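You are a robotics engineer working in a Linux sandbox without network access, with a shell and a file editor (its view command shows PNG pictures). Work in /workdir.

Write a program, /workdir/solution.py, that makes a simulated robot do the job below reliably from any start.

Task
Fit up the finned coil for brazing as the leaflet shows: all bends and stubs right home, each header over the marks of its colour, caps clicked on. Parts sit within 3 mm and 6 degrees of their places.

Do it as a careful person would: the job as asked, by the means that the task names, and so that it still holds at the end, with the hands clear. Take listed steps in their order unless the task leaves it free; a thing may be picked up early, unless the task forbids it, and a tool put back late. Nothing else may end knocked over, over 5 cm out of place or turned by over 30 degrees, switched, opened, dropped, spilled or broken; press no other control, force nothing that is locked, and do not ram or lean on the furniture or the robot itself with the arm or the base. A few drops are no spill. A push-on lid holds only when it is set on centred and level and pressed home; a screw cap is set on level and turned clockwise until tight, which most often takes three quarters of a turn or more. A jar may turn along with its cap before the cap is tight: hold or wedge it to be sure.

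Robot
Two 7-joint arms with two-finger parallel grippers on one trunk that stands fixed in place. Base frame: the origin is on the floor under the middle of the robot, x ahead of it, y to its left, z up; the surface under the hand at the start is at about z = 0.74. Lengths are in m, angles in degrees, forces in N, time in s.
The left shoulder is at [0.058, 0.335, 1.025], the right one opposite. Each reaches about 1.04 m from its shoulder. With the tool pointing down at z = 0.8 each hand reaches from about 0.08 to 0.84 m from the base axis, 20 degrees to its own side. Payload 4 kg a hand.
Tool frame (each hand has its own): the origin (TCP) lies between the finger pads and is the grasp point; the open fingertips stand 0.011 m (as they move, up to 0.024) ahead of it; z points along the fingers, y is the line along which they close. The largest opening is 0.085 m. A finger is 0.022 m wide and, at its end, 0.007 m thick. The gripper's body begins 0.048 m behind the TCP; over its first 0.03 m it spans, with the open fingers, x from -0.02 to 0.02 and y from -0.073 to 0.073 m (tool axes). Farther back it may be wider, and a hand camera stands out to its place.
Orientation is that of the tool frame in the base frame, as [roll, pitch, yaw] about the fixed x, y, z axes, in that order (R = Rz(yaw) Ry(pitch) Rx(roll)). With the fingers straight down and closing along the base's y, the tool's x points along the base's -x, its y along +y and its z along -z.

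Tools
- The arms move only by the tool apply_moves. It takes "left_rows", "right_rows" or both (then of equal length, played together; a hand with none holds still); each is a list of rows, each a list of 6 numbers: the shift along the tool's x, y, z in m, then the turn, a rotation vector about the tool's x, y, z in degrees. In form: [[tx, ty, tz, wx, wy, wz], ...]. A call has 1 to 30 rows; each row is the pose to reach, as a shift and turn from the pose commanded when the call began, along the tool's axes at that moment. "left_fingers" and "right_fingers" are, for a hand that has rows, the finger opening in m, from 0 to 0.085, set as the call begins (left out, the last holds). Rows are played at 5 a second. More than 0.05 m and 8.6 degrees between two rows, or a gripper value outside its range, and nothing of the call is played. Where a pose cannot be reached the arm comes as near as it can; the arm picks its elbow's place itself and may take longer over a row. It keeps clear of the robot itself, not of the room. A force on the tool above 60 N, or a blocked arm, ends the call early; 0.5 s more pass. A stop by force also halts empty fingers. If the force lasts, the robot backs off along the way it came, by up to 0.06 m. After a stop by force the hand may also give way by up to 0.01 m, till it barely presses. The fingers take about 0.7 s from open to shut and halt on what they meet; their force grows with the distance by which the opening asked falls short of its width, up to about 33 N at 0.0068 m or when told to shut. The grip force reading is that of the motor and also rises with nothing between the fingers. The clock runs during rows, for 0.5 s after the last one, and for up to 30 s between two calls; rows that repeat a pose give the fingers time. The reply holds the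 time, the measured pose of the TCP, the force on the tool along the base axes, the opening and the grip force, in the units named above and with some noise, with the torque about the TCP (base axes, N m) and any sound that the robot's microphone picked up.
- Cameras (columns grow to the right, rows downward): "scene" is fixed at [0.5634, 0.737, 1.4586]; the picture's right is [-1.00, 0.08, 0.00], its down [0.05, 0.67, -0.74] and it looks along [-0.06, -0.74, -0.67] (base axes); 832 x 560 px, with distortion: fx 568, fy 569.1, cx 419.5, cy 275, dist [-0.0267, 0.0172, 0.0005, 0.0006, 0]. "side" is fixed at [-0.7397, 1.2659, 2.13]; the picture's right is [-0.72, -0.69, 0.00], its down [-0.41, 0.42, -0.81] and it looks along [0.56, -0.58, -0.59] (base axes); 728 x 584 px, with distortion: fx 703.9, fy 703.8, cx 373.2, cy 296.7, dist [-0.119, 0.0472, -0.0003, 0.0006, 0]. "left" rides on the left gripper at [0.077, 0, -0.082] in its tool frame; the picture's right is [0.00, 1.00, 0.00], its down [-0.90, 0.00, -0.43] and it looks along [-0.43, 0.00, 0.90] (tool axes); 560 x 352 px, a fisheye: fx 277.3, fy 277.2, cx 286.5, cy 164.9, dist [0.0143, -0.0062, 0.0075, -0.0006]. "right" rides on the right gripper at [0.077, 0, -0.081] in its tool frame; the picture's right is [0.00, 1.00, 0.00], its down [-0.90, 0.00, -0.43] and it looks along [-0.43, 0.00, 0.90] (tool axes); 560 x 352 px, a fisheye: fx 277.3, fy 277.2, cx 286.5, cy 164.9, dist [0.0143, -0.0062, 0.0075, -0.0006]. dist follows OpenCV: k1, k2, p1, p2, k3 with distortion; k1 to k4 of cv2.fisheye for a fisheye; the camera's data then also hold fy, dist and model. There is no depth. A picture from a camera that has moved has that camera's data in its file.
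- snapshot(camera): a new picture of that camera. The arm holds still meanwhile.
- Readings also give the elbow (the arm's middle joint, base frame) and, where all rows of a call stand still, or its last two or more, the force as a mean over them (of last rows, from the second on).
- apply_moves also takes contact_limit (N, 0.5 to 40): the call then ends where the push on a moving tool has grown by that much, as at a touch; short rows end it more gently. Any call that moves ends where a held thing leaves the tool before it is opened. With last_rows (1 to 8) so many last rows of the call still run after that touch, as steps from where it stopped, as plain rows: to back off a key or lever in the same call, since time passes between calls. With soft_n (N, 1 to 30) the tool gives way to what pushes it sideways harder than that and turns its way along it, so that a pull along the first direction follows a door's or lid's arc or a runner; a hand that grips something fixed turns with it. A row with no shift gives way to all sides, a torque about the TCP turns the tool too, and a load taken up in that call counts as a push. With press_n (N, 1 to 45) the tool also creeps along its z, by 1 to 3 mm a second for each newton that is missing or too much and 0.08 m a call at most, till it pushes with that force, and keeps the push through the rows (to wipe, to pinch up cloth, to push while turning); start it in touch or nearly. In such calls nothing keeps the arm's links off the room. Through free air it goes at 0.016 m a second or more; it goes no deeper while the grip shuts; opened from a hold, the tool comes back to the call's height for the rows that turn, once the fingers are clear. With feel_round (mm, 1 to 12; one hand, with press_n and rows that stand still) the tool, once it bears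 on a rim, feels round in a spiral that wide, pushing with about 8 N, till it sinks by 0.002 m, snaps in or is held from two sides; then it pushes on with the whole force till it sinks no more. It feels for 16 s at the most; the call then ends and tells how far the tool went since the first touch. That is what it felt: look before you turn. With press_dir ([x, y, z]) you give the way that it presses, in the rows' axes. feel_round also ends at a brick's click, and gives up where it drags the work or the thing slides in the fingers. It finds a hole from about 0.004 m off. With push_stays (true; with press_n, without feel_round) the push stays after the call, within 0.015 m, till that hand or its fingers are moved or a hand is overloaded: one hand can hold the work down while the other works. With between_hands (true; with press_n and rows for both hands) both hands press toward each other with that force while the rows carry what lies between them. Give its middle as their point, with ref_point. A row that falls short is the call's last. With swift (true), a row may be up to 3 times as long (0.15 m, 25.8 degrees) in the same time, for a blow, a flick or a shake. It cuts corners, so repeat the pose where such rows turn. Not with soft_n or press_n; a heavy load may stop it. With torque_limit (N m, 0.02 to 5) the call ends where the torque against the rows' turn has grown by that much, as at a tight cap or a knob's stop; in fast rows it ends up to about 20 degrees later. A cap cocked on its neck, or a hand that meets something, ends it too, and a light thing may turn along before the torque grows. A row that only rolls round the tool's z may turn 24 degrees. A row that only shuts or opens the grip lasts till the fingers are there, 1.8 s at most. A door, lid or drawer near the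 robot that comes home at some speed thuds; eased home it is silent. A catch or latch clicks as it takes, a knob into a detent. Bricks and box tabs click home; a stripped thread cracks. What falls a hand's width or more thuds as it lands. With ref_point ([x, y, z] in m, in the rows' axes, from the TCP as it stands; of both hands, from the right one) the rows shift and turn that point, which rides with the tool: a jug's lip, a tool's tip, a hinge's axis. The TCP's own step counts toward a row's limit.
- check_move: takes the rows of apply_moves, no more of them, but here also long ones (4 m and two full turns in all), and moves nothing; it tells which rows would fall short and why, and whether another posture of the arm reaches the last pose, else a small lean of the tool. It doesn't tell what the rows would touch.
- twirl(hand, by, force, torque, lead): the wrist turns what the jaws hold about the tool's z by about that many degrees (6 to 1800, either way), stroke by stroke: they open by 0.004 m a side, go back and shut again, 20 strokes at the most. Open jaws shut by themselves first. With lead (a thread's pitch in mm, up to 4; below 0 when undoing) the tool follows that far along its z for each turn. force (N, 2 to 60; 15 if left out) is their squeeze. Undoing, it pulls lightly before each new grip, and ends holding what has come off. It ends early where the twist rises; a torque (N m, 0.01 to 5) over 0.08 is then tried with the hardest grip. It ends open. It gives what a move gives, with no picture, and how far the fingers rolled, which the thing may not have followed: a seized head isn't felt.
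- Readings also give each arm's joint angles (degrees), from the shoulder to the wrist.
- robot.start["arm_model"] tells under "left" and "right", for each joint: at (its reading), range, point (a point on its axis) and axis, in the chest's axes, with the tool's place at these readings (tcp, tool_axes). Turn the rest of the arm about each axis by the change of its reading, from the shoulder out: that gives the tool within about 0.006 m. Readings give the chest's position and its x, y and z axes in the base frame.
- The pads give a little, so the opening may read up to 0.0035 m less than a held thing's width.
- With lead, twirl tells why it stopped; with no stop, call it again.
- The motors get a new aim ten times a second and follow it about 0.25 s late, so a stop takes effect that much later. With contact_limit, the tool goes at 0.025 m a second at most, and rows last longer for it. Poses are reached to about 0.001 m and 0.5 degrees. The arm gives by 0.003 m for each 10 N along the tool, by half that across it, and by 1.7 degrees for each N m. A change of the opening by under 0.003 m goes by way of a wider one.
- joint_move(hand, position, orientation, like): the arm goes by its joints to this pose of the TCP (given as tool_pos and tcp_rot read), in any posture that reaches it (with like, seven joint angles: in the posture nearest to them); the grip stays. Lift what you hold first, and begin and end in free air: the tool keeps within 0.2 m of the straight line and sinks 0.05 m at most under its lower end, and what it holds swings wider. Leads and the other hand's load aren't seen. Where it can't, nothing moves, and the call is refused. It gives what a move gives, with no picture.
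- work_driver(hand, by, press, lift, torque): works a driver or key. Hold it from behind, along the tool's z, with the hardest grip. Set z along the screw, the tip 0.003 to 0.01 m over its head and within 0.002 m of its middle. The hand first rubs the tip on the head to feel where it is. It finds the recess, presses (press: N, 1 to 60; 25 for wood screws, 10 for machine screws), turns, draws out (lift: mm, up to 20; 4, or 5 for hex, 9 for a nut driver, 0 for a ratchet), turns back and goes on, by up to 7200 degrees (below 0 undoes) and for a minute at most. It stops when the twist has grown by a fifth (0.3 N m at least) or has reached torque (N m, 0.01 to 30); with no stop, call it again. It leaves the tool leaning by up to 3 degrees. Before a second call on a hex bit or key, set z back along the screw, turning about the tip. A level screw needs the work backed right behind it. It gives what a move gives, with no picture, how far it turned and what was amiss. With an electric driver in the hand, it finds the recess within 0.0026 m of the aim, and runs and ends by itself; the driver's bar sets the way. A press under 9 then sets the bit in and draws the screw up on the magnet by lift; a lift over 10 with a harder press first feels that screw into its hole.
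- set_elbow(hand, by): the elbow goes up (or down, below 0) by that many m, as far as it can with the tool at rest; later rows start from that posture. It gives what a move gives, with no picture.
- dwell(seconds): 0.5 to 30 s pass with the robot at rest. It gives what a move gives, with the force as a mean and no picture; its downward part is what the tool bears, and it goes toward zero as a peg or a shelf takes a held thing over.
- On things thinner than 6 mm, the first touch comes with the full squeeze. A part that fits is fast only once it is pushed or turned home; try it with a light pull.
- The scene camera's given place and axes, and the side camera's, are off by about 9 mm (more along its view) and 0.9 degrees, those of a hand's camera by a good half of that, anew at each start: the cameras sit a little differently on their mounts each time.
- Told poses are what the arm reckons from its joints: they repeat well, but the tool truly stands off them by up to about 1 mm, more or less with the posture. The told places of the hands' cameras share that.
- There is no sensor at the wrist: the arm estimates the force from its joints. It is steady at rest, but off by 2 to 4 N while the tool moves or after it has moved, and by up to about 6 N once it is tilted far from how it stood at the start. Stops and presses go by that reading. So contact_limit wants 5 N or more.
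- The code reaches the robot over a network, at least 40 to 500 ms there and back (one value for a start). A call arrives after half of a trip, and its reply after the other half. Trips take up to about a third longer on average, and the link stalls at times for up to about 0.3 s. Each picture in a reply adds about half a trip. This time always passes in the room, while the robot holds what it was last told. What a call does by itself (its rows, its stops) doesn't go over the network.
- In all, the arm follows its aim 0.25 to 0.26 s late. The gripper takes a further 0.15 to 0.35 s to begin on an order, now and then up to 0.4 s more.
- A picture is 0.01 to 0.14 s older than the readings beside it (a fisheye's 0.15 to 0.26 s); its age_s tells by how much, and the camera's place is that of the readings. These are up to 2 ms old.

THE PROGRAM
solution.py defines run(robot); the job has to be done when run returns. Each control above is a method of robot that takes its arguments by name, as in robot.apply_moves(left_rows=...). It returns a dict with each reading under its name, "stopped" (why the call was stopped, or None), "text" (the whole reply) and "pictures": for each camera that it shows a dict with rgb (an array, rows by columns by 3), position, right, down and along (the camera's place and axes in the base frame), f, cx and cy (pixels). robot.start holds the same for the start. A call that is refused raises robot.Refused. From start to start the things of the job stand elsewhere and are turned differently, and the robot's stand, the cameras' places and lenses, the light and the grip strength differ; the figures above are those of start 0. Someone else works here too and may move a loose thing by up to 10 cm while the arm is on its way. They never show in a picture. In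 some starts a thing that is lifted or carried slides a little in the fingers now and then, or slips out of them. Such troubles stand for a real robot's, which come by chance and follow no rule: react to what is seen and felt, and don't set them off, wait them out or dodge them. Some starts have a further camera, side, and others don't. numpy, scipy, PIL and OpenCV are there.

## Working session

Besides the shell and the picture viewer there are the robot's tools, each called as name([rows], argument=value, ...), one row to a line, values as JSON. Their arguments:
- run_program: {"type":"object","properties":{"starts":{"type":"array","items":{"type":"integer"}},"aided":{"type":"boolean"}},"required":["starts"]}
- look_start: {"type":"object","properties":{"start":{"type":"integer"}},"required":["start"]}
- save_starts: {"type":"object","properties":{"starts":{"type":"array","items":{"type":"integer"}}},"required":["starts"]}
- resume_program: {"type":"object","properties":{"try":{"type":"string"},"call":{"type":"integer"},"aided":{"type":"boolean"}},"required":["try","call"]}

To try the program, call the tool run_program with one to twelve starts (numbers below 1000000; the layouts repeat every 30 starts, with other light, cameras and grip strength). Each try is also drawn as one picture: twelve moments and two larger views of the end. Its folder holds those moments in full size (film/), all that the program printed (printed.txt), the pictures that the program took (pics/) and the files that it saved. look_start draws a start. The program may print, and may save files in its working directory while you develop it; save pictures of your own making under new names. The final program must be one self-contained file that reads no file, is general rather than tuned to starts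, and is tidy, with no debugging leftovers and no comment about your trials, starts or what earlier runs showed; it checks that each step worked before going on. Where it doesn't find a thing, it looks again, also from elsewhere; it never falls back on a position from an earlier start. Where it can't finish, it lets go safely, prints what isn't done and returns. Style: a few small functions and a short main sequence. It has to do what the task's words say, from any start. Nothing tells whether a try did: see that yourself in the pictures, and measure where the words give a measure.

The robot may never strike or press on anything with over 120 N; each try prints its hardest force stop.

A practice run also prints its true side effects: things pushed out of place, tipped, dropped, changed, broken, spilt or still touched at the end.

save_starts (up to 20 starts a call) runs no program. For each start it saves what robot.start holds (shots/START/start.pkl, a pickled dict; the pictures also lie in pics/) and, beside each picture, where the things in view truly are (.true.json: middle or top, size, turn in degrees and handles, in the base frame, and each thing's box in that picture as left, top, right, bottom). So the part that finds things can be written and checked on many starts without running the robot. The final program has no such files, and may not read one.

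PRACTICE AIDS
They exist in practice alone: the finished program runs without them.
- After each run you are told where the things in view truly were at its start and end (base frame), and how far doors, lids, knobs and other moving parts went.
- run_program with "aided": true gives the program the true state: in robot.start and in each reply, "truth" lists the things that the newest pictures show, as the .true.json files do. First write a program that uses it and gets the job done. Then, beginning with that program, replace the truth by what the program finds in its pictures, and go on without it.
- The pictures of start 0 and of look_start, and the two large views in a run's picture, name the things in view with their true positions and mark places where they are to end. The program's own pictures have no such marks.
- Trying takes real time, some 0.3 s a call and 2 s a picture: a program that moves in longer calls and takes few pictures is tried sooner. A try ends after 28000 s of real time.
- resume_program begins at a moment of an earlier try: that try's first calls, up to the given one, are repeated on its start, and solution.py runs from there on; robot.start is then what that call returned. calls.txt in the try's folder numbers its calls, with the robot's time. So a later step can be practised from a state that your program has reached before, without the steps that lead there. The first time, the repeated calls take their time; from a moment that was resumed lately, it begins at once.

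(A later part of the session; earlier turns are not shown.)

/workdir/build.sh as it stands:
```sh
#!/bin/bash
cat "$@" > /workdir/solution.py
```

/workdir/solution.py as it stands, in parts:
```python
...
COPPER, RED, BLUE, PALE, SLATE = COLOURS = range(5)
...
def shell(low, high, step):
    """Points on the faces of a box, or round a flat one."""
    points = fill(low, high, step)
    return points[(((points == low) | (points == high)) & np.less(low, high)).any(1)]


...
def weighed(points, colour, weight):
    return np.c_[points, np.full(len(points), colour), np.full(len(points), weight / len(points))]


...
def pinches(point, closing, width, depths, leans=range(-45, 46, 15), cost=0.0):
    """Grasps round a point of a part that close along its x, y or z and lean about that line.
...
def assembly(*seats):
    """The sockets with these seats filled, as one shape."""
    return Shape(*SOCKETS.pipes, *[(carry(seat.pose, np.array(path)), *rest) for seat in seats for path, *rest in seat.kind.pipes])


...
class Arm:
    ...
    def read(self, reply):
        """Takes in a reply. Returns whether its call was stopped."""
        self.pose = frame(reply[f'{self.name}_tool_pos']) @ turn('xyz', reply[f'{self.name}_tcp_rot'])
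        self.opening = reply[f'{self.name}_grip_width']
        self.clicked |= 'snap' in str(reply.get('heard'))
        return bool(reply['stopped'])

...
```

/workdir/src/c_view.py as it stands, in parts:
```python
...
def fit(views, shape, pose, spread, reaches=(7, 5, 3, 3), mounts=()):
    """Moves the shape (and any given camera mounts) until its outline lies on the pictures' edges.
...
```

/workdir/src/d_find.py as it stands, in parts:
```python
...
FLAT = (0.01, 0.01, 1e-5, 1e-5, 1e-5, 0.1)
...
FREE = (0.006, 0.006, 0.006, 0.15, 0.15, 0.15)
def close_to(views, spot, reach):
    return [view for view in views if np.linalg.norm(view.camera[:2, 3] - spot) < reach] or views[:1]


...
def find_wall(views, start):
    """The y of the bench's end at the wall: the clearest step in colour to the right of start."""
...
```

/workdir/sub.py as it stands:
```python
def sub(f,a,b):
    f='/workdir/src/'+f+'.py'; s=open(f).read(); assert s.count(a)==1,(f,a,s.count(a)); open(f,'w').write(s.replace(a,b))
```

```bash
cd /workdir && sed -i 's/\bstarts\b/guesses/g; s/for start in guesses/for guess in guesses/g' src/d_find.py src/g_job.py && python3 - <<'EOF'
from sub import sub
sub('d_find',"((poses[i] @ kind.twins) * start)","((poses[i] @ kind.twins) * guess)")
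sub('d_find',"fits.append(fit(views, kind, start, FREE))","fits.append(fit(views, kind, guess, FREE))")
sub('g_job',"fit(close_to(views, start[:2, 3], 0.3), assembly(*self.filled), start, FLAT","fit(close_to(views, guess[:2, 3], 0.3), assembly(*self.filled), guess, FLAT")
sub('d_find',"def find_wall(views, start):","def find_wall(views, limit):")
sub('d_find',"to the right of start.","to the right of the limit.")
sub('d_find',"np.arange(-0.8, start, 0.003)","np.arange(-0.8, limit, 0.003)")
sub('d_find',"else start - 0.03","else limit - 0.03")
sub('c_view',"about a start that it has moved from","about a guess that it has moved from")
sub('b_shapes',"""    grasps = (pinches((0, 0, 0.008), 'y', 0.022, (0.007, 0.004, 0.001, -0.002))
              + pinches((0, 0, 0.008), 'y', 0.022, (0.001, -0.002), (-135, 135), 3) + pinches((0, 0, 0.008), 'y', 0.022, (0.006, 0.002), (-90, 90)))
""","""    pinch = functools.partial(pinches, (0, 0, 0.008), 'y', 0.022)
    grasps = pinch((0.007, 0.004, 0.001, -0.002)) + pinch((0.001, -0.002), (-135, 135), 3) + pinch((0.006, 0.002), (-90, 90))
""")
sub('d_find',"""                     weighed(shell((-0.205, -0.122, 0), (0.205, 0.122, 0), 0.03), PALE, -0.7), weighed(marks[0], RED, 0.5), weighed(marks[1], BLUE, 0.5)]
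""","""                     weighed(shell((-0.205, -0.122, 0), (0.205, 0.122, 0), 0.03), PALE, -0.7),
                     weighed(marks[0], RED, 0.5), weighed(marks[1], BLUE, 0.5)]
""")
EOF
grep -n "\bstart\b\|guess" src/d_find.py src/g_job.py src/c_view.py | cut -c1-170; ./build.sh src/[a-y]_*.py && python3 - <<'EOF'
import symtable,builtins
s=open('/workdir/solution.py').read(); g={}; exec(s,g)
def walk(t):
    for y in t.get_symbols():
        if y.is_global() and y.is_referenced() and y.get_name() not in g and not hasattr(builtins,y.get_name()): print('undefined',t.get_name(),y.get_name())
    for c in t.get_children(): walk(c)
walk(symtable.symtable(s,'s','exec')); print('names checked')
EOF
OMP_NUM_THREADS=1 OPENBLAS_NUM_THREADS=1 python3 c12.py 024_start50 9 && cp -r src old/src_final1 && cp solution.py old/solution_final1.py && md5sum solution.py && ls runs/029_start93 runs/029_start93/pics | head -20
```

```text
src/d_find.py:106:    best, guesses = scores.max(1), []
src/d_find.py:108:        if len(guesses) < count and all(((poses[i] @ kind.twins) * guess)[:, :3, :3].sum((1, 2)).max() < 2.7 for guess in guesses):
src/d_find.py:109:            guesses.append(frame(spots[scores[i].argmax()]) @ poses[i])
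src/d_find.py:110:    return guesses
src/d_find.py:113:def fit_resting(views, kind, guesses, enough):
src/d_find.py:114:    """The best fit from the guesses, which are tried until one's share is enough. It takes a steady lean where that is all but the same."""
src/d_find.py:116:    for guess in guesses:
src/d_find.py:117:        fits.append(fit(views, kind, guess, FREE))
src/d_find.py:145:            guesses = candidates(kind, scores[:, distance < 0.02], poses, spots[distance < 0.02], 30 if thorough else 4)
src/d_find.py:146:            near = best_views(views, carry(guesses[0], kind.cores[:, :3]))
src/d_find.py:147:            pose, share = fit_resting(near, kind, guesses, 1 if thorough else 0.75)
src/g_job.py:119:        guesses = [find_coil(views)]
src/g_job.py:121:            calibrate(views, guesses[0])
src/g_job.py:123:            guesses.append(self.coil)
src/g_job.py:124:        fits = [fit(close_to(views, guess[:2, 3], 0.3), assembly(*self.filled), guess, FLAT, (8, 6, 4, 3, 3)) for guess in guesses]
src/g_job.py:211:        closing = (move.start @ move.grasp)[:3, 1]
src/g_job.py:213:        arm.travel(frame(HOVER * back) @ move.start @ move.grasp, self.terrain(), move.width + GAP)
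src/g_job.py:214:        pose, share = fit(self.screened([arm.look()], but=part), part.kind, move.start, NEAR, (8, 5, 3, 3))
src/g_job.py:215:        if share < part.kind.least or part.kind.gap(pose, move.start) > 0.006:
src/g_job.py:217:        pose = pose if share > 0.45 else move.start
src/g_job.py:279:            if seat.kind.gap(move.goal, move.start) < 0.003:
src/c_view.py:167:    """The step that best explains the offsets, with a prior of that spread about a guess that it has moved from."""
undefined top angle
undefined top place
undefined top p
undefined top x
undefined top side
undefined top y
undefined top mark
names checked
024_start50 wall -0.60: 11l:17(45/45) 18r:20(15/15) 9s
9 wall -0.55: 11l:17(45/45) 18r:19(30/30) 8s
2cd608801b951bc92ad20c76e5d43cd6  solution.py
runs/029_start93:
calls.txt
dev.txt
film
film.png
log.pkl
pics
printed.txt
solution.py

runs/029_start93/pics:
000_left.json
000_left.png
000_right.json
000_right.png
000_scene.json
000_scene.png
000_side.json
000_side.png
015_right.json
```

run_program(starts=[130,131,132,133,134,135])

```text
start 130: the program ran to its end; ended at 1644 s after 1021 calls; force stops 0; side effects: none; picture: runs/030_start130/film.png
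truly, at the start (base frame, m): finned coil middle [0.425, 0.103, 0.792], turned -96.0 degrees; short bend middle [0.324, 0.47, 0.776], turned -90.0 degrees; short bend middle [0.324, 0.37, 0.776], turned -90.0 degrees; short bend middle [0.386, 0.47, 0.776], turned -90.0 degrees; short bend middle [0.386, 0.37, 0.776], turned -90.0 degrees; short bend middle [0.448, 0.47, 0.776], turned -90.0 degrees; short bend middle [0.448, 0.37, 0.776], turned -90.0 degrees; short bend middle [0.51, 0.47, 0.776], turned -90.0 degrees; short bend middle [0.51, 0.37, 0.776], turned -90.0 degrees; short bend middle [0.572, 0.47, 0.776], turned -90.0 degrees; short bend middle [0.572, 0.37, 0.776], turned -90.0 degrees; long bend middle [0.28, -0.195, 0.772], turned 119.0 degrees; long bend middle [0.382, -0.19, 0.776], turned -90.0 degrees; stub tube middle [0.627, 0.164, 0.771], turned 50.0 degrees; stub tube middle [0.371, -0.408, 0.771], turned -61.0 degrees; stub tube middle [0.642, -0.061, 0.771], turned 57.0 degrees
truly, at the end (base frame, m): finned coil middle [0.425, 0.103, 0.792], turned -96.0 degrees; short bend middle [0.437, -0.024, 0.857], turned 84.0 degrees; short bend middle [0.492, 0.02, 0.857], turned 84.0 degrees; short bend middle [0.393, 0.031, 0.857], turned 84.0 degrees; short bend middle [0.381, 0.157, 0.857], turned 174.0 degrees; short bend middle [0.338, -0.014, 0.857], turned -96.0 degrees; short bend middle [0.48, 0.147, 0.857], turned 175.0 degrees; short bend middle [0.348, 0.086, 0.857], turned -96.0 degrees; short bend middle [0.435, 0.202, 0.857], turned -6.0 degrees; short bend middle [0.475, 0.097, 0.857], turned -6.0 degrees; short bend middle [0.513, 0.219, 0.857], turned 84.0 degrees; long bend middle [0.423, 0.078, 0.857], turned -51.0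 degrees; long bend middle [0.388, 0.232, 0.857], turned 39.0 degrees; stub tube middle [0.366, 0.259, 0.861], turned 122.0 degrees; stub tube middle [0.385, -0.044, 0.861], turned 11.0 degrees; stub tube middle [0.466, 0.249, 0.861], turned -141.0 degrees
All parts are home.

start 131: the program ran to its end; ended at 1412 s after 995 calls; force stops 0; side effects: none; picture: runs/030_start131/film.png
truly, at the start (base frame, m): finned coil middle [0.546, 0.107, 0.792], turned -89.0 degrees; short bend middle [0.374, 0.47, 0.776], turned -90.0 degrees; short bend middle [0.374, 0.37, 0.776], turned -90.0 degrees; short bend middle [0.436, 0.47, 0.776], turned -90.0 degrees; short bend middle [0.436, 0.37, 0.776], turned -90.0 degrees; short bend middle [0.498, 0.47, 0.776], turned -90.0 degrees; short bend middle [0.498, 0.37, 0.776], turned -90.0 degrees; short bend middle [0.56, 0.47, 0.776], turned -90.0 degrees; short bend middle [0.56, 0.37, 0.776], turned -90.0 degrees; short bend middle [0.622, 0.47, 0.776], turned -90.0 degrees; short bend middle [0.622, 0.37, 0.776], turned -90.0 degrees; long bend middle [0.365, -0.192, 0.776], turned -89.0 degrees; long bend middle [0.423, -0.191, 0.776], turned -89.0 degrees; stub tube middle [0.725, 0.163, 0.771], turned 91.0 degrees; stub tube middle [0.333, 0.029, 0.771], turned -61.0 degrees; stub tube middle [0.329, -0.366, 0.771], turned 175.0 degrees
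truly, at the end (base frame, m): finned coil middle [0.546, 0.106, 0.792], turned -89.0 degrees; short bend middle [0.622, 0.033, 0.857], turned -89.0 degrees; short bend middle [0.618, 0.233, 0.857], turned -88.0 degrees; short bend middle [0.543, 0.206, 0.857], turned -178.0 degrees; short bend middle [0.595, 0.108, 0.857], turned -179.0 degrees; short bend middle [0.595, 0.158, 0.857], turned 1.0 degrees; short bend middle [0.471, 0.08, 0.857], turned -89.0 degrees; short bend middle [0.494, 0.155, 0.857], turned 1.0 degrees; short bend middle [0.473, -0.02, 0.857], turned -89.0 degrees; short bend middle [0.573, -0.018, 0.857], turned -89.0 degrees; short bend middle [0.522, 0.031, 0.857], turned 91.0 degrees; long bend middle [0.546, 0.081, 0.857], turned -44.0 degrees; long bend middle [0.493, 0.23, 0.857], turned 46.0 degrees; stub tube middle [0.624, -0.042, 0.861], turned 86.0 degrees; stub tube middle [0.567, 0.257, 0.861], turned 78.0 degrees; stub tube middle [0.524, -0.044, 0.861], turned -142.0 degrees
All parts are home.

start 132: the program ran to its end; ended at 2061 s after 1266 calls; force stops 0; side effects: none; picture: runs/030_start132/film.png
truly, at the start (base frame, m): finned coil middle [0.45, 0.047, 0.792], turned -97.0 degrees; short bend middle [0.272, 0.394, 0.767], turned 95.0 degrees; short bend middle [0.324, 0.32, 0.776], turned -90.0 degrees; short bend middle [0.386, 0.42, 0.776], turned -90.0 degrees; short bend middle [0.386, 0.32, 0.776], turned -90.0 degrees; short bend middle [0.448, 0.42, 0.776], turned -90.0 degrees; short bend middle [0.448, 0.32, 0.776], turned -90.0 degrees; short bend middle [0.51, 0.42, 0.776], turned -90.0 degrees; short bend middle [0.51, 0.32, 0.776], turned -90.0 degrees; short bend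 middle [0.572, 0.42, 0.776], turned -90.0 degrees; short bend middle [0.572, 0.32, 0.776], turned -90.0 degrees; long bend middle [0.324, -0.24, 0.776], turned -90.0 degrees; long bend middle [0.382, -0.24, 0.776], turned -90.0 degrees; stub tube middle [0.467, -0.306, 0.78], turned 115.0 degrees; stub tube middle [0.295, -0.014, 0.771], turned -9.0 degrees; stub tube middle [0.523, -0.416, 0.748], turned 180.0 degrees
truly, at the end (base frame, m): finned coil middle [0.45, 0.047, 0.792], turned -97.0 degrees; short bend middle [0.361, -0.068, 0.857], turned 83.0 degrees; short bend middle [0.505, 0.091, 0.857], turned 173.0 degrees; short bend middle [0.46, -0.08, 0.857], turned -97.0 degrees; short bend middle [0.462, 0.146, 0.857], turned 174.0 degrees; short bend middle [0.373, 0.031, 0.857], turned -97.0 degrees; short bend middle [0.539, 0.163, 0.857], turned 84.0 degrees; short bend middle [0.417, -0.025, 0.857], turned -96.0 degrees; short bend middle [0.5, 0.041, 0.857], turned -7.0 degrees; short bend middle [0.516, -0.036, 0.857], turned -97.0 degrees; short bend middle [0.406, 0.103, 0.857], turned 173.0 degrees; long bend middle [0.447, 0.022, 0.857], turned -52.0 degrees; long bend middle [0.415, 0.177, 0.857], turned -142.0 degrees; stub tube middle [0.492, 0.193, 0.861], turned 120.0 degrees; stub tube middle [0.393, 0.205, 0.861], turned -52.0 degrees; stub tube middle [0.408, -0.099, 0.861], turned -93.0 degrees
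All parts are home.

start 133: the program ran to its end; ended at 1467 s after 966 calls; force stops 0; side effects: none; picture: runs/030_start133/film.png
truly, at the start (base frame, m): finned coil middle [0.477, -0.002, 0.792], turned -89.0 degrees; short bend middle [0.36, 0.363, 0.776], turned -90.0 degrees; short bend middle [0.36, 0.263, 0.776], turned -90.0 degrees; short bend middle [0.422, 0.363, 0.776], turned -90.0 degrees; short bend middle [0.422, 0.263, 0.776], turned -90.0 degrees; short bend middle [0.484, 0.363, 0.776], turned -90.0 degrees; short bend middle [0.484, 0.263, 0.776], turned -90.0 degrees; short bend middle [0.546, 0.364, 0.776], turned -90.0 degrees; short bend middle [0.546, 0.264, 0.776], turned -90.0 degrees; short bend middle [0.608, 0.364, 0.776], turned -90.0 degrees; short bend middle [0.608, 0.264, 0.776], turned -90.0 degrees; long bend middle [0.374, -0.29, 0.776], turned -90.0 degrees; long bend middle [0.432, -0.29, 0.776], turned -90.0 degrees; stub tube middle [0.685, -0.204, 0.771], turned -89.0 degrees; stub tube middle [0.665, -0.123, 0.771], turned -90.0 degrees; stub tube middle [0.646, -0.392, 0.78], turned -10.0 degrees
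truly, at the end (base frame, m): finned coil middle [0.478, -0.002, 0.792], turned -89.0 degrees; short bend middle [0.426, 0.046, 0.857], turned -179.0 degrees; short bend middle [0.526, 0.049, 0.857], turned -179.0 degrees; short bend middle [0.554, -0.075, 0.857], turned 91.0 degrees; short bend middle [0.475, 0.098, 0.857], turned -179.0 degrees; short bend middle [0.454, -0.078, 0.857], turned -89.0 degrees; short bend middle [0.506, -0.127, 0.857], turned 91.0 degrees; short bend middle [0.405, -0.129, 0.857], turned -89.0 degrees; short bend middle [0.403, -0.029, 0.857], turned -88.0 degrees; short bend middle [0.55, 0.124, 0.857], turned 91.0 degrees; short bend middle [0.527, -0.001, 0.857], turned -179.0 degrees; long bend middle [0.478, -0.027, 0.857], turned -44.0 degrees; long bend middle [0.425, 0.121, 0.857], turned -133.0 degrees; stub tube middle [0.499, 0.148, 0.861], turned -47.0 degrees; stub tube middle [0.399, 0.146, 0.861], turned 148.0 degrees; stub tube middle [0.456, -0.153, 0.861], turned -157.0 degrees
All parts are home.

start 134: the program ran to its end; ended at 1582 s after 1069 calls; force stops 0; side effects: none; picture: runs/030_start134/film.png
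truly, at the start (base frame, m): finned coil middle [0.402, 0.134, 0.792], turned -91.0 degrees; short bend middle [0.27, 0.52, 0.776], turned -93.0 degrees; short bend middle [0.264, 0.42, 0.776], turned -93.0 degrees; short bend middle [0.331, 0.517, 0.776], turned -93.0 degrees; short bend middle [0.326, 0.417, 0.776], turned -93.0 degrees; short bend middle [0.393, 0.514, 0.776], turned -93.0 degrees; short bend middle [0.388, 0.414, 0.776], turned -93.0 degrees; short bend middle [0.455, 0.51, 0.776], turned -93.0 degrees; short bend middle [0.45, 0.41, 0.776], turned -93.0 degrees; short bend middle [0.517, 0.507, 0.776], turned -93.0 degrees; short bend middle [0.512, 0.407, 0.776], turned -93.0 degrees; long bend middle [0.274, -0.14, 0.776], turned -90.0 degrees; long bend middle [0.332, -0.14, 0.776], turned -90.0 degrees; stub tube middle [0.484, -0.281, 0.78], turned 160.0 degrees; stub tube middle [0.48, -0.351, 0.771], turned -101.0 degrees; stub tube middle [0.358, -0.334, 0.771], turned 14.0 degrees
truly, at the end (base frame, m): finned coil middle [0.402, 0.134, 0.792], turned -91.0 degrees; short bend middle [0.475, 0.057, 0.857], turned 89.0 degrees; short bend middle [0.324, 0.011, 0.857], turned -91.0 degrees; short bend middle [0.424, 0.009, 0.857], turned 89.0 degrees; short bend middle [0.327, 0.111, 0.857], turned 89.0 degrees; short bend middle [0.452, 0.133, 0.857], turned 179.0 degrees; short bend middle [0.453, 0.183, 0.857], turned 179.0 degrees; short bend middle [0.353, 0.185, 0.857], turned -1.0 degrees; short bend middle [0.404, 0.234, 0.857], turned 179.0 degrees; short bend middle [0.375, 0.06, 0.857], turned -91.0 degrees; short bend middle [0.48, 0.257, 0.857], turned 89.0 degrees; long bend middle [0.401, 0.109, 0.857], turned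 -46.0 degrees; long bend middle [0.355, 0.26, 0.857], turned 44.0 degrees; stub tube middle [0.331, 0.286, 0.861], turned 34.0 degrees; stub tube middle [0.374, -0.015, 0.861], turned -58.0 degrees; stub tube middle [0.431, 0.284, 0.861], turned -80.0 degrees
All parts are home.

start 135: the program ran to its end; ended at 1751 s after 1040 calls; force stops 0; side effects: none; picture: runs/030_start135/film.png
truly, at the start (base frame, m): finned coil middle [0.518, 0.095, 0.792], turned -90.0 degrees; short bend middle [0.375, 0.477, 0.776], turned -91.0 degrees; short bend middle [0.373, 0.377, 0.776], turned -91.0 degrees; short bend middle [0.437, 0.476, 0.776], turned -91.0 degrees; short bend middle [0.435, 0.376, 0.776], turned -91.0 degrees; short bend middle [0.499, 0.474, 0.776], turned -91.0 degrees; short bend middle [0.497, 0.374, 0.776], turned -91.0 degrees; short bend middle [0.561, 0.473, 0.776], turned -91.0 degrees; short bend middle [0.559, 0.373, 0.776], turned -91.0 degrees; short bend middle [0.623, 0.472, 0.776], turned -91.0 degrees; short bend middle [0.621, 0.372, 0.776], turned -91.0 degrees; long bend middle [0.374, -0.19, 0.776], turned -90.0 degrees; long bend middle [0.432, -0.19, 0.776], turned -90.0 degrees; stub tube middle [0.695, 0.172, 0.771], turned -14.0 degrees; stub tube middle [0.356, -0.062, 0.771], turned -37.0 degrees; stub tube middle [0.324, -0.329, 0.771], turned -65.0 degrees
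truly, at the end (base frame, m): finned coil middle [0.518, 0.095, 0.792], turned -90.0 degrees; short bend middle [0.443, -0.03, 0.857], turned -90.0 degrees; short bend middle [0.568, 0.095, 0.857], turned 0.0 degrees; short bend middle [0.543, -0.03, 0.857], turned -90.0 degrees; short bend middle [0.443, 0.07, 0.857], turned -90.0 degrees; short bend middle [0.593, 0.02, 0.857], turned -90.0 degrees; short bend middle [0.468, 0.145, 0.857], turned 0.0 degrees; short bend middle [0.518, 0.195, 0.857], turned 0.0 degrees; short bend middle [0.493, 0.02, 0.857], turned 90.0 degrees; short bend middle [0.593, 0.22, 0.857], turned 90.0 degrees; short bend middle [0.568, 0.145, 0.857], turned 0.0 degrees; long bend middle [0.518, 0.07, 0.857], turned -45.0 degrees; long bend middle [0.468, 0.22, 0.857], turned 45.0 degrees; stub tube middle [0.543, 0.245, 0.861], turned -154.0 degrees; stub tube middle [0.443, 0.245, 0.861], turned 84.0 degrees; stub tube middle [0.593, -0.055, 0.861], turned -10.0 degrees
All parts are home.
```

View /workdir/runs/030_start132/film.png

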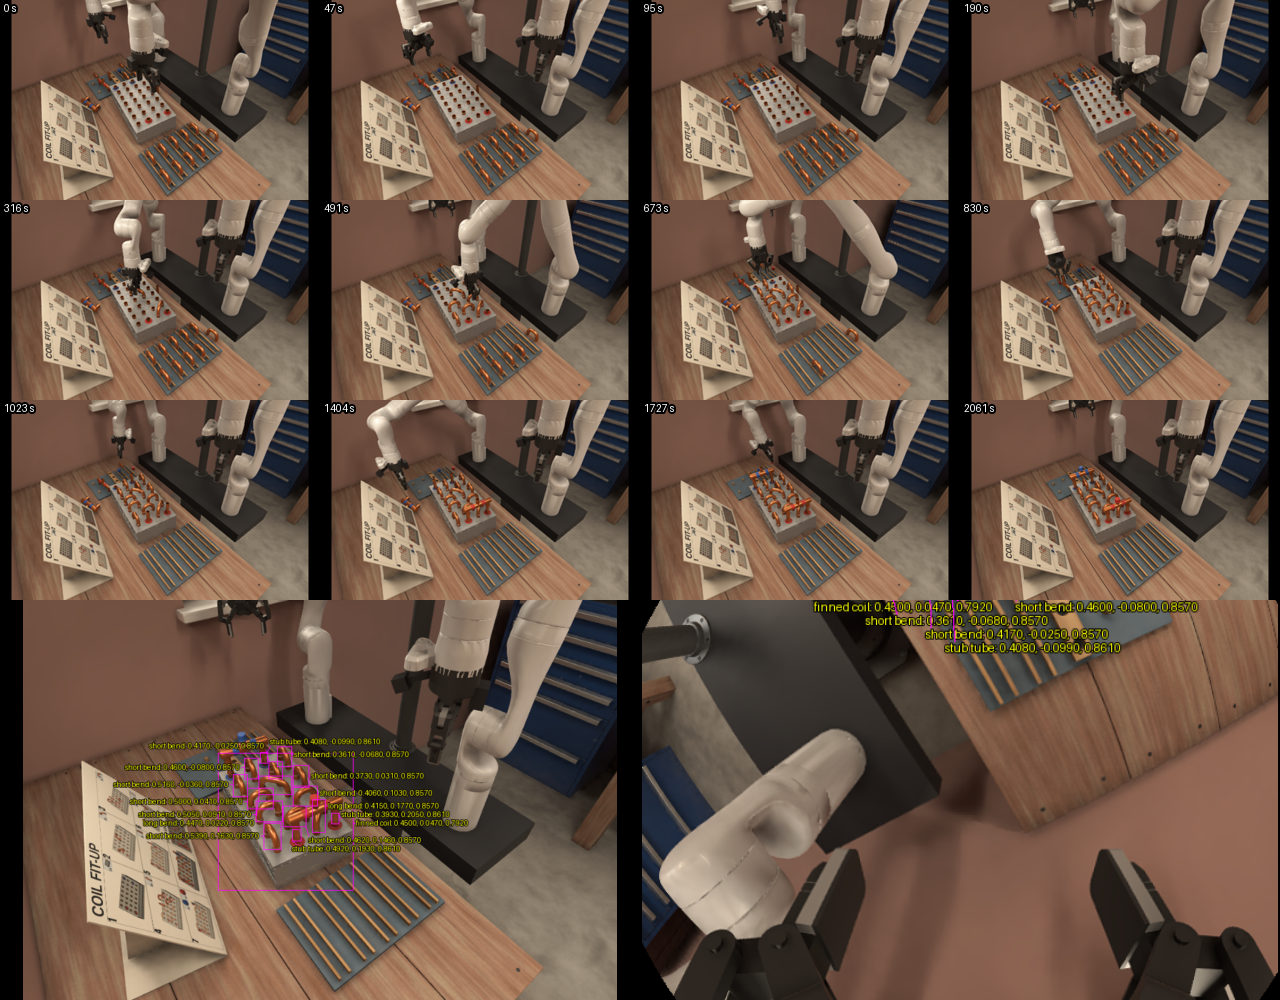

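```bash
cd /workdir; ls runs/030_start132/pics | wc -l; ls runs/030_start132/pics | tail -6; cat runs/030_start132/pics/$(ls runs/030_start132/pics | grep json | tail -1); echo; tail -5 runs/030_start132/calls.txt | cut -c1-250; grep -c snap runs/030_start132/calls.txt; cat tools.py
```

```text
320
967_right.json
967_right.png
974_right.json
974_right.png
991_left.json
991_left.png
{"position": [0.6182, -0.3089, 0.9284], "right": [-0.5043, -0.8635, 0.0057], "down": [-0.7608, 0.4411, -0.4762], "along": [0.4086, -0.2445, -0.8793], "f": 277.3, "cx": 286.5, "cy": 164.9, "fy": 277.2, "dist": [0.0143, -0.0062, 0.0075, -0.0006], "model": "fisheye", "age_s": 0.177}
1262 2052.5 s joint_move
1263 2054.9 s joint_move
1264 2057.2 s joint_move
1265 2059.6 s joint_move
1266 2060.6 s apply_moves
156
import pickle, json, numpy as np, cv2
def load(s): return pickle.load(open(f'/workdir/shots/{s}/start.pkl','rb'))
def truth(s):
    out={}
    for c in ['scene','left','right','side']:
        try:
            for t in json.load(open(f'/workdir/shots/{s}/pics/000_{c}.true.json'))['things']:
                out[(t['name'],tuple(t['centre']))]=t
        except FileNotFoundError: pass
    return list(out.values())
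def save(name,rgb,scale=1):
    im=cv2.resize(rgb,None,fx=scale,fy=scale,interpolation=cv2.INTER_CUBIC) if scale!=1 else rgb
    cv2.imwrite('/workdir/tmp/'+name+'.png',im[...,::-1] if im.ndim==3 else im)

def rays(p,uv):
    uv=np.asarray(uv,float).reshape(-1,1,2)
    K=np.array([[p['f'],0,p['cx']],[0,p['fy'],p['cy']],[0,0,1]])
    D=np.asarray(p['dist'],float)
    n=(cv2.fisheye.undistortPoints(uv,K,D) if p['model']=='fisheye' else cv2.undistortPoints(uv,K,D)).reshape(-1,2)
    R=np.array([p['right'],p['down'],p['along']])
    d=np.c_[n,np.ones(len(n))]@R
    return d/np.linalg.norm(d,axis=1,keepdims=True)
def onz(p,uv,z):
    d=rays(p,uv); o=np.asarray(p['position'])
    return o+d*((z-o[2])/d[:,2])[:,None]
def proj(p,X):
    X=np.asarray(X,float); sh=X.shape[:-1]
    R=np.array([p['right'],p['down'],p['along']])
    c=(X.reshape(-1,3)-p['position'])@R.T
    k=p['dist']
    if p['model']=='fisheye':
        r=np.hypot(c[:,0],c[:,1])+1e-12; t=np.arctan2(r,c[:,2]); t2=t*t
        s=t*(1+t2*(k[0]+t2*(k[1]+t2*(k[2]+t2*k[3]))))/r
        x,y=c[:,0]*s,c[:,1]*s
    else:
        a,b=c[:,0]/c[:,2],c[:,1]/c[:,2]; r2=a*a+b*b; s=1+r2*(k[0]+r2*(k[1]+r2*k[4]))
        x=a*s+2*k[2]*a*b+k[3]*(r2+2*a*a); y=b*s+k[2]*(r2+2*b*b)+2*k[3]*a*b
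    return np.stack([p['f']*x+p['cx'],p['fy']*y+p['cy']],-1).reshape(sh+(2,))
def loadpic(path):
    p=json.load(open(path.replace('.png','.json')))
    p={k:(np.array(v) if isinstance(v,list) else v) for k,v in p.items()}
    p['rgb']=cv2.imread(path)[...,::-1].copy()
    return p
def tri(ps,uvs):
    A=np.zeros((3,3)); b=np.zeros(3)
    for p,uv in zip(ps,uvs):
        d=rays(p,[uv])[0]; M=np.eye(3)-np.outer(d,d); A+=M; b+=M@p['position']
    return np.linalg.solve(A,b)
```

run_program(starts=[136,137,138,139,140,141])

```text
start 136: the program ran to its end; ended at 1451 s after 933 calls; force stops 0; side effects: none; picture: runs/031_start136/film.png
truly, at the start (base frame, m): finned coil middle [0.444, 0.052, 0.792], turned -87.0 degrees; short bend middle [0.316, 0.425, 0.776], turned -91.0 degrees; short bend middle [0.314, 0.325, 0.776], turned -91.0 degrees; short bend middle [0.378, 0.424, 0.776], turned -91.0 degrees; short bend middle [0.376, 0.324, 0.776], turned -91.0 degrees; short bend middle [0.44, 0.423, 0.776], turned -91.0 degrees; short bend middle [0.438, 0.323, 0.776], turned -91.0 degrees; short bend middle [0.502, 0.422, 0.776], turned -91.0 degrees; short bend middle [0.5, 0.322, 0.776], turned -91.0 degrees; short bend middle [0.564, 0.42, 0.776], turned -91.0 degrees; short bend middle [0.562, 0.32, 0.776], turned -91.0 degrees; long bend middle [0.306, -0.261, 0.776], turned -86.0 degrees; long bend middle [0.364, -0.256, 0.776], turned -86.0 degrees; stub tube middle [0.597, -0.009, 0.771], turned -99.0 degrees; stub tube middle [0.606, -0.177, 0.771], turned -22.0 degrees; stub tube middle [0.556, -0.349, 0.78], turned -152.0 degrees
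truly, at the end (base frame, m): finned coil middle [0.444, 0.052, 0.792], turned -87.0 degrees; short bend middle [0.422, -0.024, 0.857], turned 93.0 degrees; short bend middle [0.375, -0.076, 0.857], turned -87.0 degrees; short bend middle [0.475, -0.072, 0.857], turned 93.0 degrees; short bend middle [0.37, 0.023, 0.857], turned 92.0 degrees; short bend middle [0.522, -0.019, 0.857], turned -87.0 degrees; short bend middle [0.494, 0.054, 0.857], turned -177.0 degrees; short bend middle [0.391, 0.099, 0.857], turned 3.0 degrees; short bend middle [0.491, 0.104, 0.857], turned 2.0 degrees; short bend middle [0.439, 0.152, 0.857], turned 3.0 degrees; short bend middle [0.513, 0.18, 0.857], turned 93.0 degrees; long bend middle [0.388, 0.174, 0.857], turned 48.0 degrees; long bend middle [0.445, 0.027, 0.857], turned -42.0 degrees; stub tube middle [0.362, 0.198, 0.861], turned -148.0 degrees; stub tube middle [0.426, -0.099, 0.861], turned -26.0 degrees; stub tube middle [0.526, -0.094, 0.861], turned 49.0 degrees
All parts are home.

start 137: the program ran to its end; ended at 1433 s after 988 calls; force stops 0; side effects: none; picture: runs/031_start137/film.png
truly, at the start (base frame, m): finned coil middle [0.553, -0.004, 0.792], turned -92.0 degrees; short bend middle [0.351, 0.375, 0.776], turned -90.0 degrees; short bend middle [0.35, 0.275, 0.776], turned -90.0 degrees; short bend middle [0.413, 0.374, 0.776], turned -90.0 degrees; short bend middle [0.412, 0.274, 0.776], turned -90.0 degrees; short bend middle [0.475, 0.374, 0.776], turned -90.0 degrees; short bend middle [0.474, 0.274, 0.776], turned -90.0 degrees; short bend middle [0.537, 0.374, 0.776], turned -90.0 degrees; short bend middle [0.536, 0.274, 0.776], turned -90.0 degrees;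 short bend middle [0.599, 0.373, 0.776], turned -90.0 degrees; short bend middle [0.598, 0.273, 0.776], turned -90.0 degrees; long bend middle [0.38, -0.293, 0.776], turned -91.0 degrees; long bend middle [0.438, -0.294, 0.776], turned -91.0 degrees; stub tube middle [0.751, -0.159, 0.771], turned -178.0 degrees; stub tube middle [0.793, -0.261, 0.771], turned 176.0 degrees; stub tube middle [0.312, -0.222, 0.771], turned 56.0 degrees
truly, at the end (base frame, m): finned coil middle [0.553, -0.004, 0.792], turned -92.0 degrees; short bend middle [0.474, -0.127, 0.857], turned -92.0 degrees; short bend middle [0.525, -0.079, 0.857], turned 88.0 degrees; short bend middle [0.603, -0.006, 0.857], turned 178.0 degrees; short bend middle [0.477, -0.027, 0.857], turned 88.0 degrees; short bend middle [0.574, -0.13, 0.857], turned 88.0 degrees; short bend middle [0.625, -0.082, 0.857], turned 88.0 degrees; short bend middle [0.604, 0.044, 0.857], turned -2.0 degrees; short bend middle [0.632, 0.118, 0.857], turned 88.0 degrees; short bend middle [0.556, 0.096, 0.857], turned -2.0 degrees; short bend middle [0.504, 0.047, 0.857], turned -2.0 degrees; long bend middle [0.507, 0.122, 0.857], turned 43.0 degrees; long bend middle [0.552, -0.029, 0.857], turned -47.0 degrees; stub tube middle [0.623, -0.157, 0.861], turned -76.0 degrees; stub tube middle [0.523, -0.153, 0.861], turned -107.0 degrees; stub tube middle [0.483, 0.148, 0.861], turned -108.0 degrees
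All parts are home.

start 138: the program ran to its end; ended at 3289 s after 2277 calls; force stops 0; side effects: cross bend on the floor; picture: runs/031_start138/film.png
truly, at the start (base frame, m): finned coil middle [0.479, -0.057, 0.792], turned -92.0 degrees; short bend middle [0.363, 0.319, 0.776], turned -92.0 degrees; short bend middle [0.361, 0.219, 0.776], turned -92.0 degrees; short bend middle [0.425, 0.317, 0.776], turned -92.0 degrees; short bend middle [0.423, 0.218, 0.776], turned -92.0 degrees; short bend middle [0.487, 0.316, 0.776], turned -92.0 degrees; short bend middle [0.485, 0.216, 0.776], turned -92.0 degrees; short bend middle [0.549, 0.314, 0.776], turned -92.0 degrees; short bend middle [0.547, 0.214, 0.776], turned -92.0 degrees; short bend middle [0.611, 0.312, 0.776], turned -92.0 degrees; short bend middle [0.609, 0.213, 0.776], turned -92.0 degrees; long bend middle [0.374, -0.34, 0.776], turned -90.0 degrees; long bend middle [0.432, -0.34, 0.776], turned -90.0 degrees; stub tube middle [0.316, -0.078, 0.771], turned -26.0 degrees; stub tube middle [0.368, -0.58, 0.771], turned 66.0 degrees; stub tube middle [0.649, -0.206, 0.771], turned -141.0 degrees
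truly, at the end (base frame, m): finned coil middle [0.479, -0.057, 0.792], turned -92.0 degrees; short bend middle [0.363, 0.319, 0.776], turned -92.0 degrees; short bend middle [0.361, 0.219, 0.776], turned -92.0 degrees; short bend middle [0.425, 0.317, 0.776], turned -92.0 degrees; short bend middle [0.423, 0.218, 0.776], turned -92.0 degrees; short bend middle [0.487, 0.316, 0.776], turned -92.0 degrees; short bend middle [0.485, 0.216, 0.776], turned -92.0 degrees; short bend middle [0.549, 0.314, 0.776], turned -92.0 degrees; short bend middle [0.547, 0.214, 0.776], turned -92.0 degrees; short bend middle [0.611, 0.312, 0.776], turned -92.0 degrees; short bend middle [0.609, 0.213, 0.776], turned -92.0 degrees; long bend middle [0.409, -0.368, 0.008], turned 103.0 degrees; long bend middle [0.432, 0.07, 0.857], turned -137.0 degrees; stub tube middle [0.316, -0.078, 0.771], turned -26.0 degrees; stub tube middle [0.368, -0.58, 0.771], turned 66.0 degrees; stub tube middle [0.649, -0.206, 0.771], turned -141.0 degrees
Looking again: the right arm was held up, or lost its load
Looking again: no loose long bend is in sight
Looking again: no loose long bend is in sight
Looking again: no loose long bend is in sight
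Looking again: no loose long bend is in sight
Looking again: a long bend is not where it was
Looking again: no loose long bend is in sight
Looking again: no loose long bend is in sight
Looking again: no loose long bend is in sight
Looking again: no loose long bend is in sight
Looking again: no loose long bend is in sight
Looking again: no loose long bend is in sight
Not fitted: {'long bend': 1, 'short bend': 10, 'stub': 4, 'red header': 1, 'blue header': 1, 'red cap': 1, 'blue cap': 1}

start 139: the program ran to its end; ended at 2821 s after 1621 calls; force stops 0; side effects: none; picture: runs/031_start139/film.png
truly, at the start (base frame, m): finned coil middle [0.488, 0.144, 0.792], turned -84.0 degrees; short bend middle [0.324, 0.52, 0.776], turned -90.0 degrees; short bend middle [0.324, 0.42, 0.776], turned -90.0 degrees; short bend middle [0.386, 0.52, 0.776], turned -90.0 degrees; short bend middle [0.386, 0.42, 0.776], turned -90.0 degrees; short bend middle [0.448, 0.52, 0.776], turned -90.0 degrees; short bend middle [0.448, 0.42, 0.776], turned -90.0 degrees; short bend middle [0.51, 0.52, 0.776], turned -90.0 degrees; short bend middle [0.51, 0.42, 0.776], turned -90.0 degrees; short bend middle [0.572, 0.52, 0.776], turned -90.0 degrees; short bend middle [0.572, 0.42, 0.776], turned -90.0 degrees; long bend middle [0.324, -0.14, 0.776], turned -90.0 degrees; long bend middle [0.382, -0.14, 0.776], turned -90.0 degrees; stub tube middle [0.64, 0.174, 0.771], turned -126.0 degrees; stub tube middle [0.326, 0.024, 0.771], turned 61.0 degrees; stub tube middle [0.65, -0.236, 0.771], turned 125.0 degrees
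truly, at the end (base frame, m): finned coil middle [0.489, 0.144, 0.792], turned -84.0 degrees; short bend middle [0.533, 0.199, 0.857], turned -174.0 degrees; short bend middle [0.433, 0.188, 0.857], turned -174.0 degrees; short bend middle [0.427, 0.011, 0.857], turned 96.0 degrees; short bend middle [0.527, 0.022, 0.857], turned 96.0 degrees; short bend middle [0.538, 0.149, 0.857], turned -174.0 degrees; short bend middle [0.571, 0.077, 0.857], turned -84.0 degrees; short bend middle [0.472, 0.066, 0.857], turned -84.0 degrees; short bend middle [0.549, 0.276, 0.857], turned 96.0 degrees; short bend middle [0.417, 0.111, 0.857], turned 96.0 degrees; short bend middle [0.477, 0.243, 0.857], turned -174.0 degrees; long bend middle [0.491, 0.119, 0.857], turned -39.0 degrees; long bend middle [0.425, 0.262, 0.857], turned 51.0 degrees; stub tube middle [0.497, 0.295, 0.861], turned -11.0 degrees; stub tube middle [0.398, 0.284, 0.861], turned -38.0 degrees; stub tube middle [0.579, 0.003, 0.861], turned 107.0 degrees
Looking again: the right arm was held up, or lost its load
Looking again: the right arm was held up, or lost its load
All parts are home.

start 140: the program ran to its end; ended at 1613 s after 1170 calls; force stops 0; side effects: none; picture: runs/031_start140/film.png
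truly, at the start (base frame, m): finned coil middle [0.42, 0.037, 0.792], turned -92.0 degrees; short bend middle [0.269, 0.428, 0.776], turned -94.0 degrees; short bend middle [0.263, 0.328, 0.776], turned -94.0 degrees; short bend middle [0.331, 0.424, 0.776], turned -94.0 degrees; short bend middle [0.325, 0.325, 0.776], turned -94.0 degrees; short bend middle [0.393, 0.421, 0.776], turned -94.0 degrees; short bend middle [0.386, 0.321, 0.776], turned -94.0 degrees; short bend middle [0.454, 0.417, 0.776], turned -94.0 degrees; short bend middle [0.448, 0.317, 0.776], turned -94.0 degrees; short bend middle [0.516, 0.413, 0.776], turned -94.0 degrees; short bend middle [0.51, 0.313, 0.776], turned -94.0 degrees; long bend middle [0.274, -0.24, 0.776], turned -90.0 degrees; long bend middle [0.332, -0.24, 0.776], turned -90.0 degrees; stub tube middle [0.244, 0.041, 0.771], turned -96.0 degrees; stub tube middle [0.564, -0.132, 0.771], turned 87.0 degrees; stub tube middle [0.585, -0.179, 0.771], turned -155.0 degrees
truly, at the end (base frame, m): finned coil middle [0.42, 0.036, 0.792], turned -92.0 degrees; short bend middle [0.392, -0.037, 0.857], turned -92.0 degrees; short bend middle [0.34, -0.085, 0.857], turned -92.0 degrees; short bend middle [0.47, 0.034, 0.857], turned 178.0 degrees; short bend middle [0.44, -0.09, 0.857], turned 88.0 degrees; short bend middle [0.473, 0.084, 0.857], turned 178.0 degrees; short bend middle [0.344, 0.014, 0.857], turned 88.0 degrees; short bend middle [0.425, 0.136, 0.857], turned -2.0 degrees; short bend middle [0.373, 0.089, 0.857], turned 178.0 degrees; short bend middle [0.492, -0.041, 0.857], turned -92.0 degrees; short bend middle [0.5, 0.158, 0.857], turned 88.0 degrees; long bend middle [0.376, 0.163, 0.857],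 turned 43.0 degrees; long bend middle [0.419, 0.011, 0.857], turned -47.0 degrees; stub tube middle [0.352, 0.189, 0.861], turned -96.0 degrees; stub tube middle [0.389, -0.112, 0.861], turned -162.0 degrees; stub tube middle [0.452, 0.185, 0.861], turned 78.0 degrees
Looking again: the fingers missed the red cap
All parts are home.

start 141: the program ran to its end; ended at 1855 s after 1154 calls; force stops 0; side effects: none; picture: runs/031_start141/film.png
truly, at the start (base frame, m): finned coil middle [0.627, 0.036, 0.792], turned -91.0 degrees; short bend middle [0.467, 0.422, 0.776], turned -89.0 degrees; short bend middle [0.469, 0.322, 0.776], turned -89.0 degrees; short bend middle [0.529, 0.423, 0.776], turned -89.0 degrees; short bend middle [0.531, 0.323, 0.776], turned -89.0 degrees; short bend middle [0.591, 0.424, 0.776], turned -89.0 degrees; short bend middle [0.593, 0.324, 0.776], turned -89.0 degrees; short bend middle [0.653, 0.426, 0.776], turned -89.0 degrees; short bend middle [0.655, 0.326, 0.776], turned -89.0 degrees; short bend middle [0.773, 0.414, 0.748], turned 91.0 degrees; short bend middle [0.717, 0.327, 0.776], turned -89.0 degrees; long bend middle [0.474, -0.24, 0.776], turned -90.0 degrees; long bend middle [0.532, -0.24, 0.776], turned -90.0 degrees; stub tube middle [0.444, -0.379, 0.78], turned -157.0 degrees; stub tube middle [0.412, -0.19, 0.771], turned 149.0 degrees; stub tube middle [0.486, -0.133, 0.771], turned 2.0 degrees
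truly, at the end (base frame, m): finned coil middle [0.627, 0.036, 0.792], turned -91.0 degrees; short bend middle [0.677, 0.035, 0.857], turned 179.0 degrees; short bend middle [0.649, -0.089, 0.857], turned 89.0 degrees; short bend middle [0.578, 0.087, 0.857], turned -1.0 degrees; short bend middle [0.7, -0.041, 0.857], turned -91.0 degrees; short bend middle [0.678, 0.085, 0.857], turned -1.0 degrees; short bend middle [0.705, 0.159, 0.857], turned -91.0 degrees; short bend middle [0.629, 0.136, 0.857], turned -1.0 degrees; short bend middle [0.551, 0.013, 0.857], turned -91.0 degrees; short bend middle [0.549, -0.087, 0.857], turned 89.0 degrees; short bend middle [0.6, -0.038, 0.857], turned -91.0 degrees; long bend middle [0.58, 0.162, 0.857], turned 44.0 degrees; long bend middle [0.626, 0.011, 0.857], turned -46.0 degrees; stub tube middle [0.599, -0.113, 0.861], turned -80.0 degrees; stub tube middle [0.656, 0.185, 0.861], turned -148.0 degrees; stub tube middle [0.556, 0.188, 0.861], turned -36.0 degrees
All parts are home.
```

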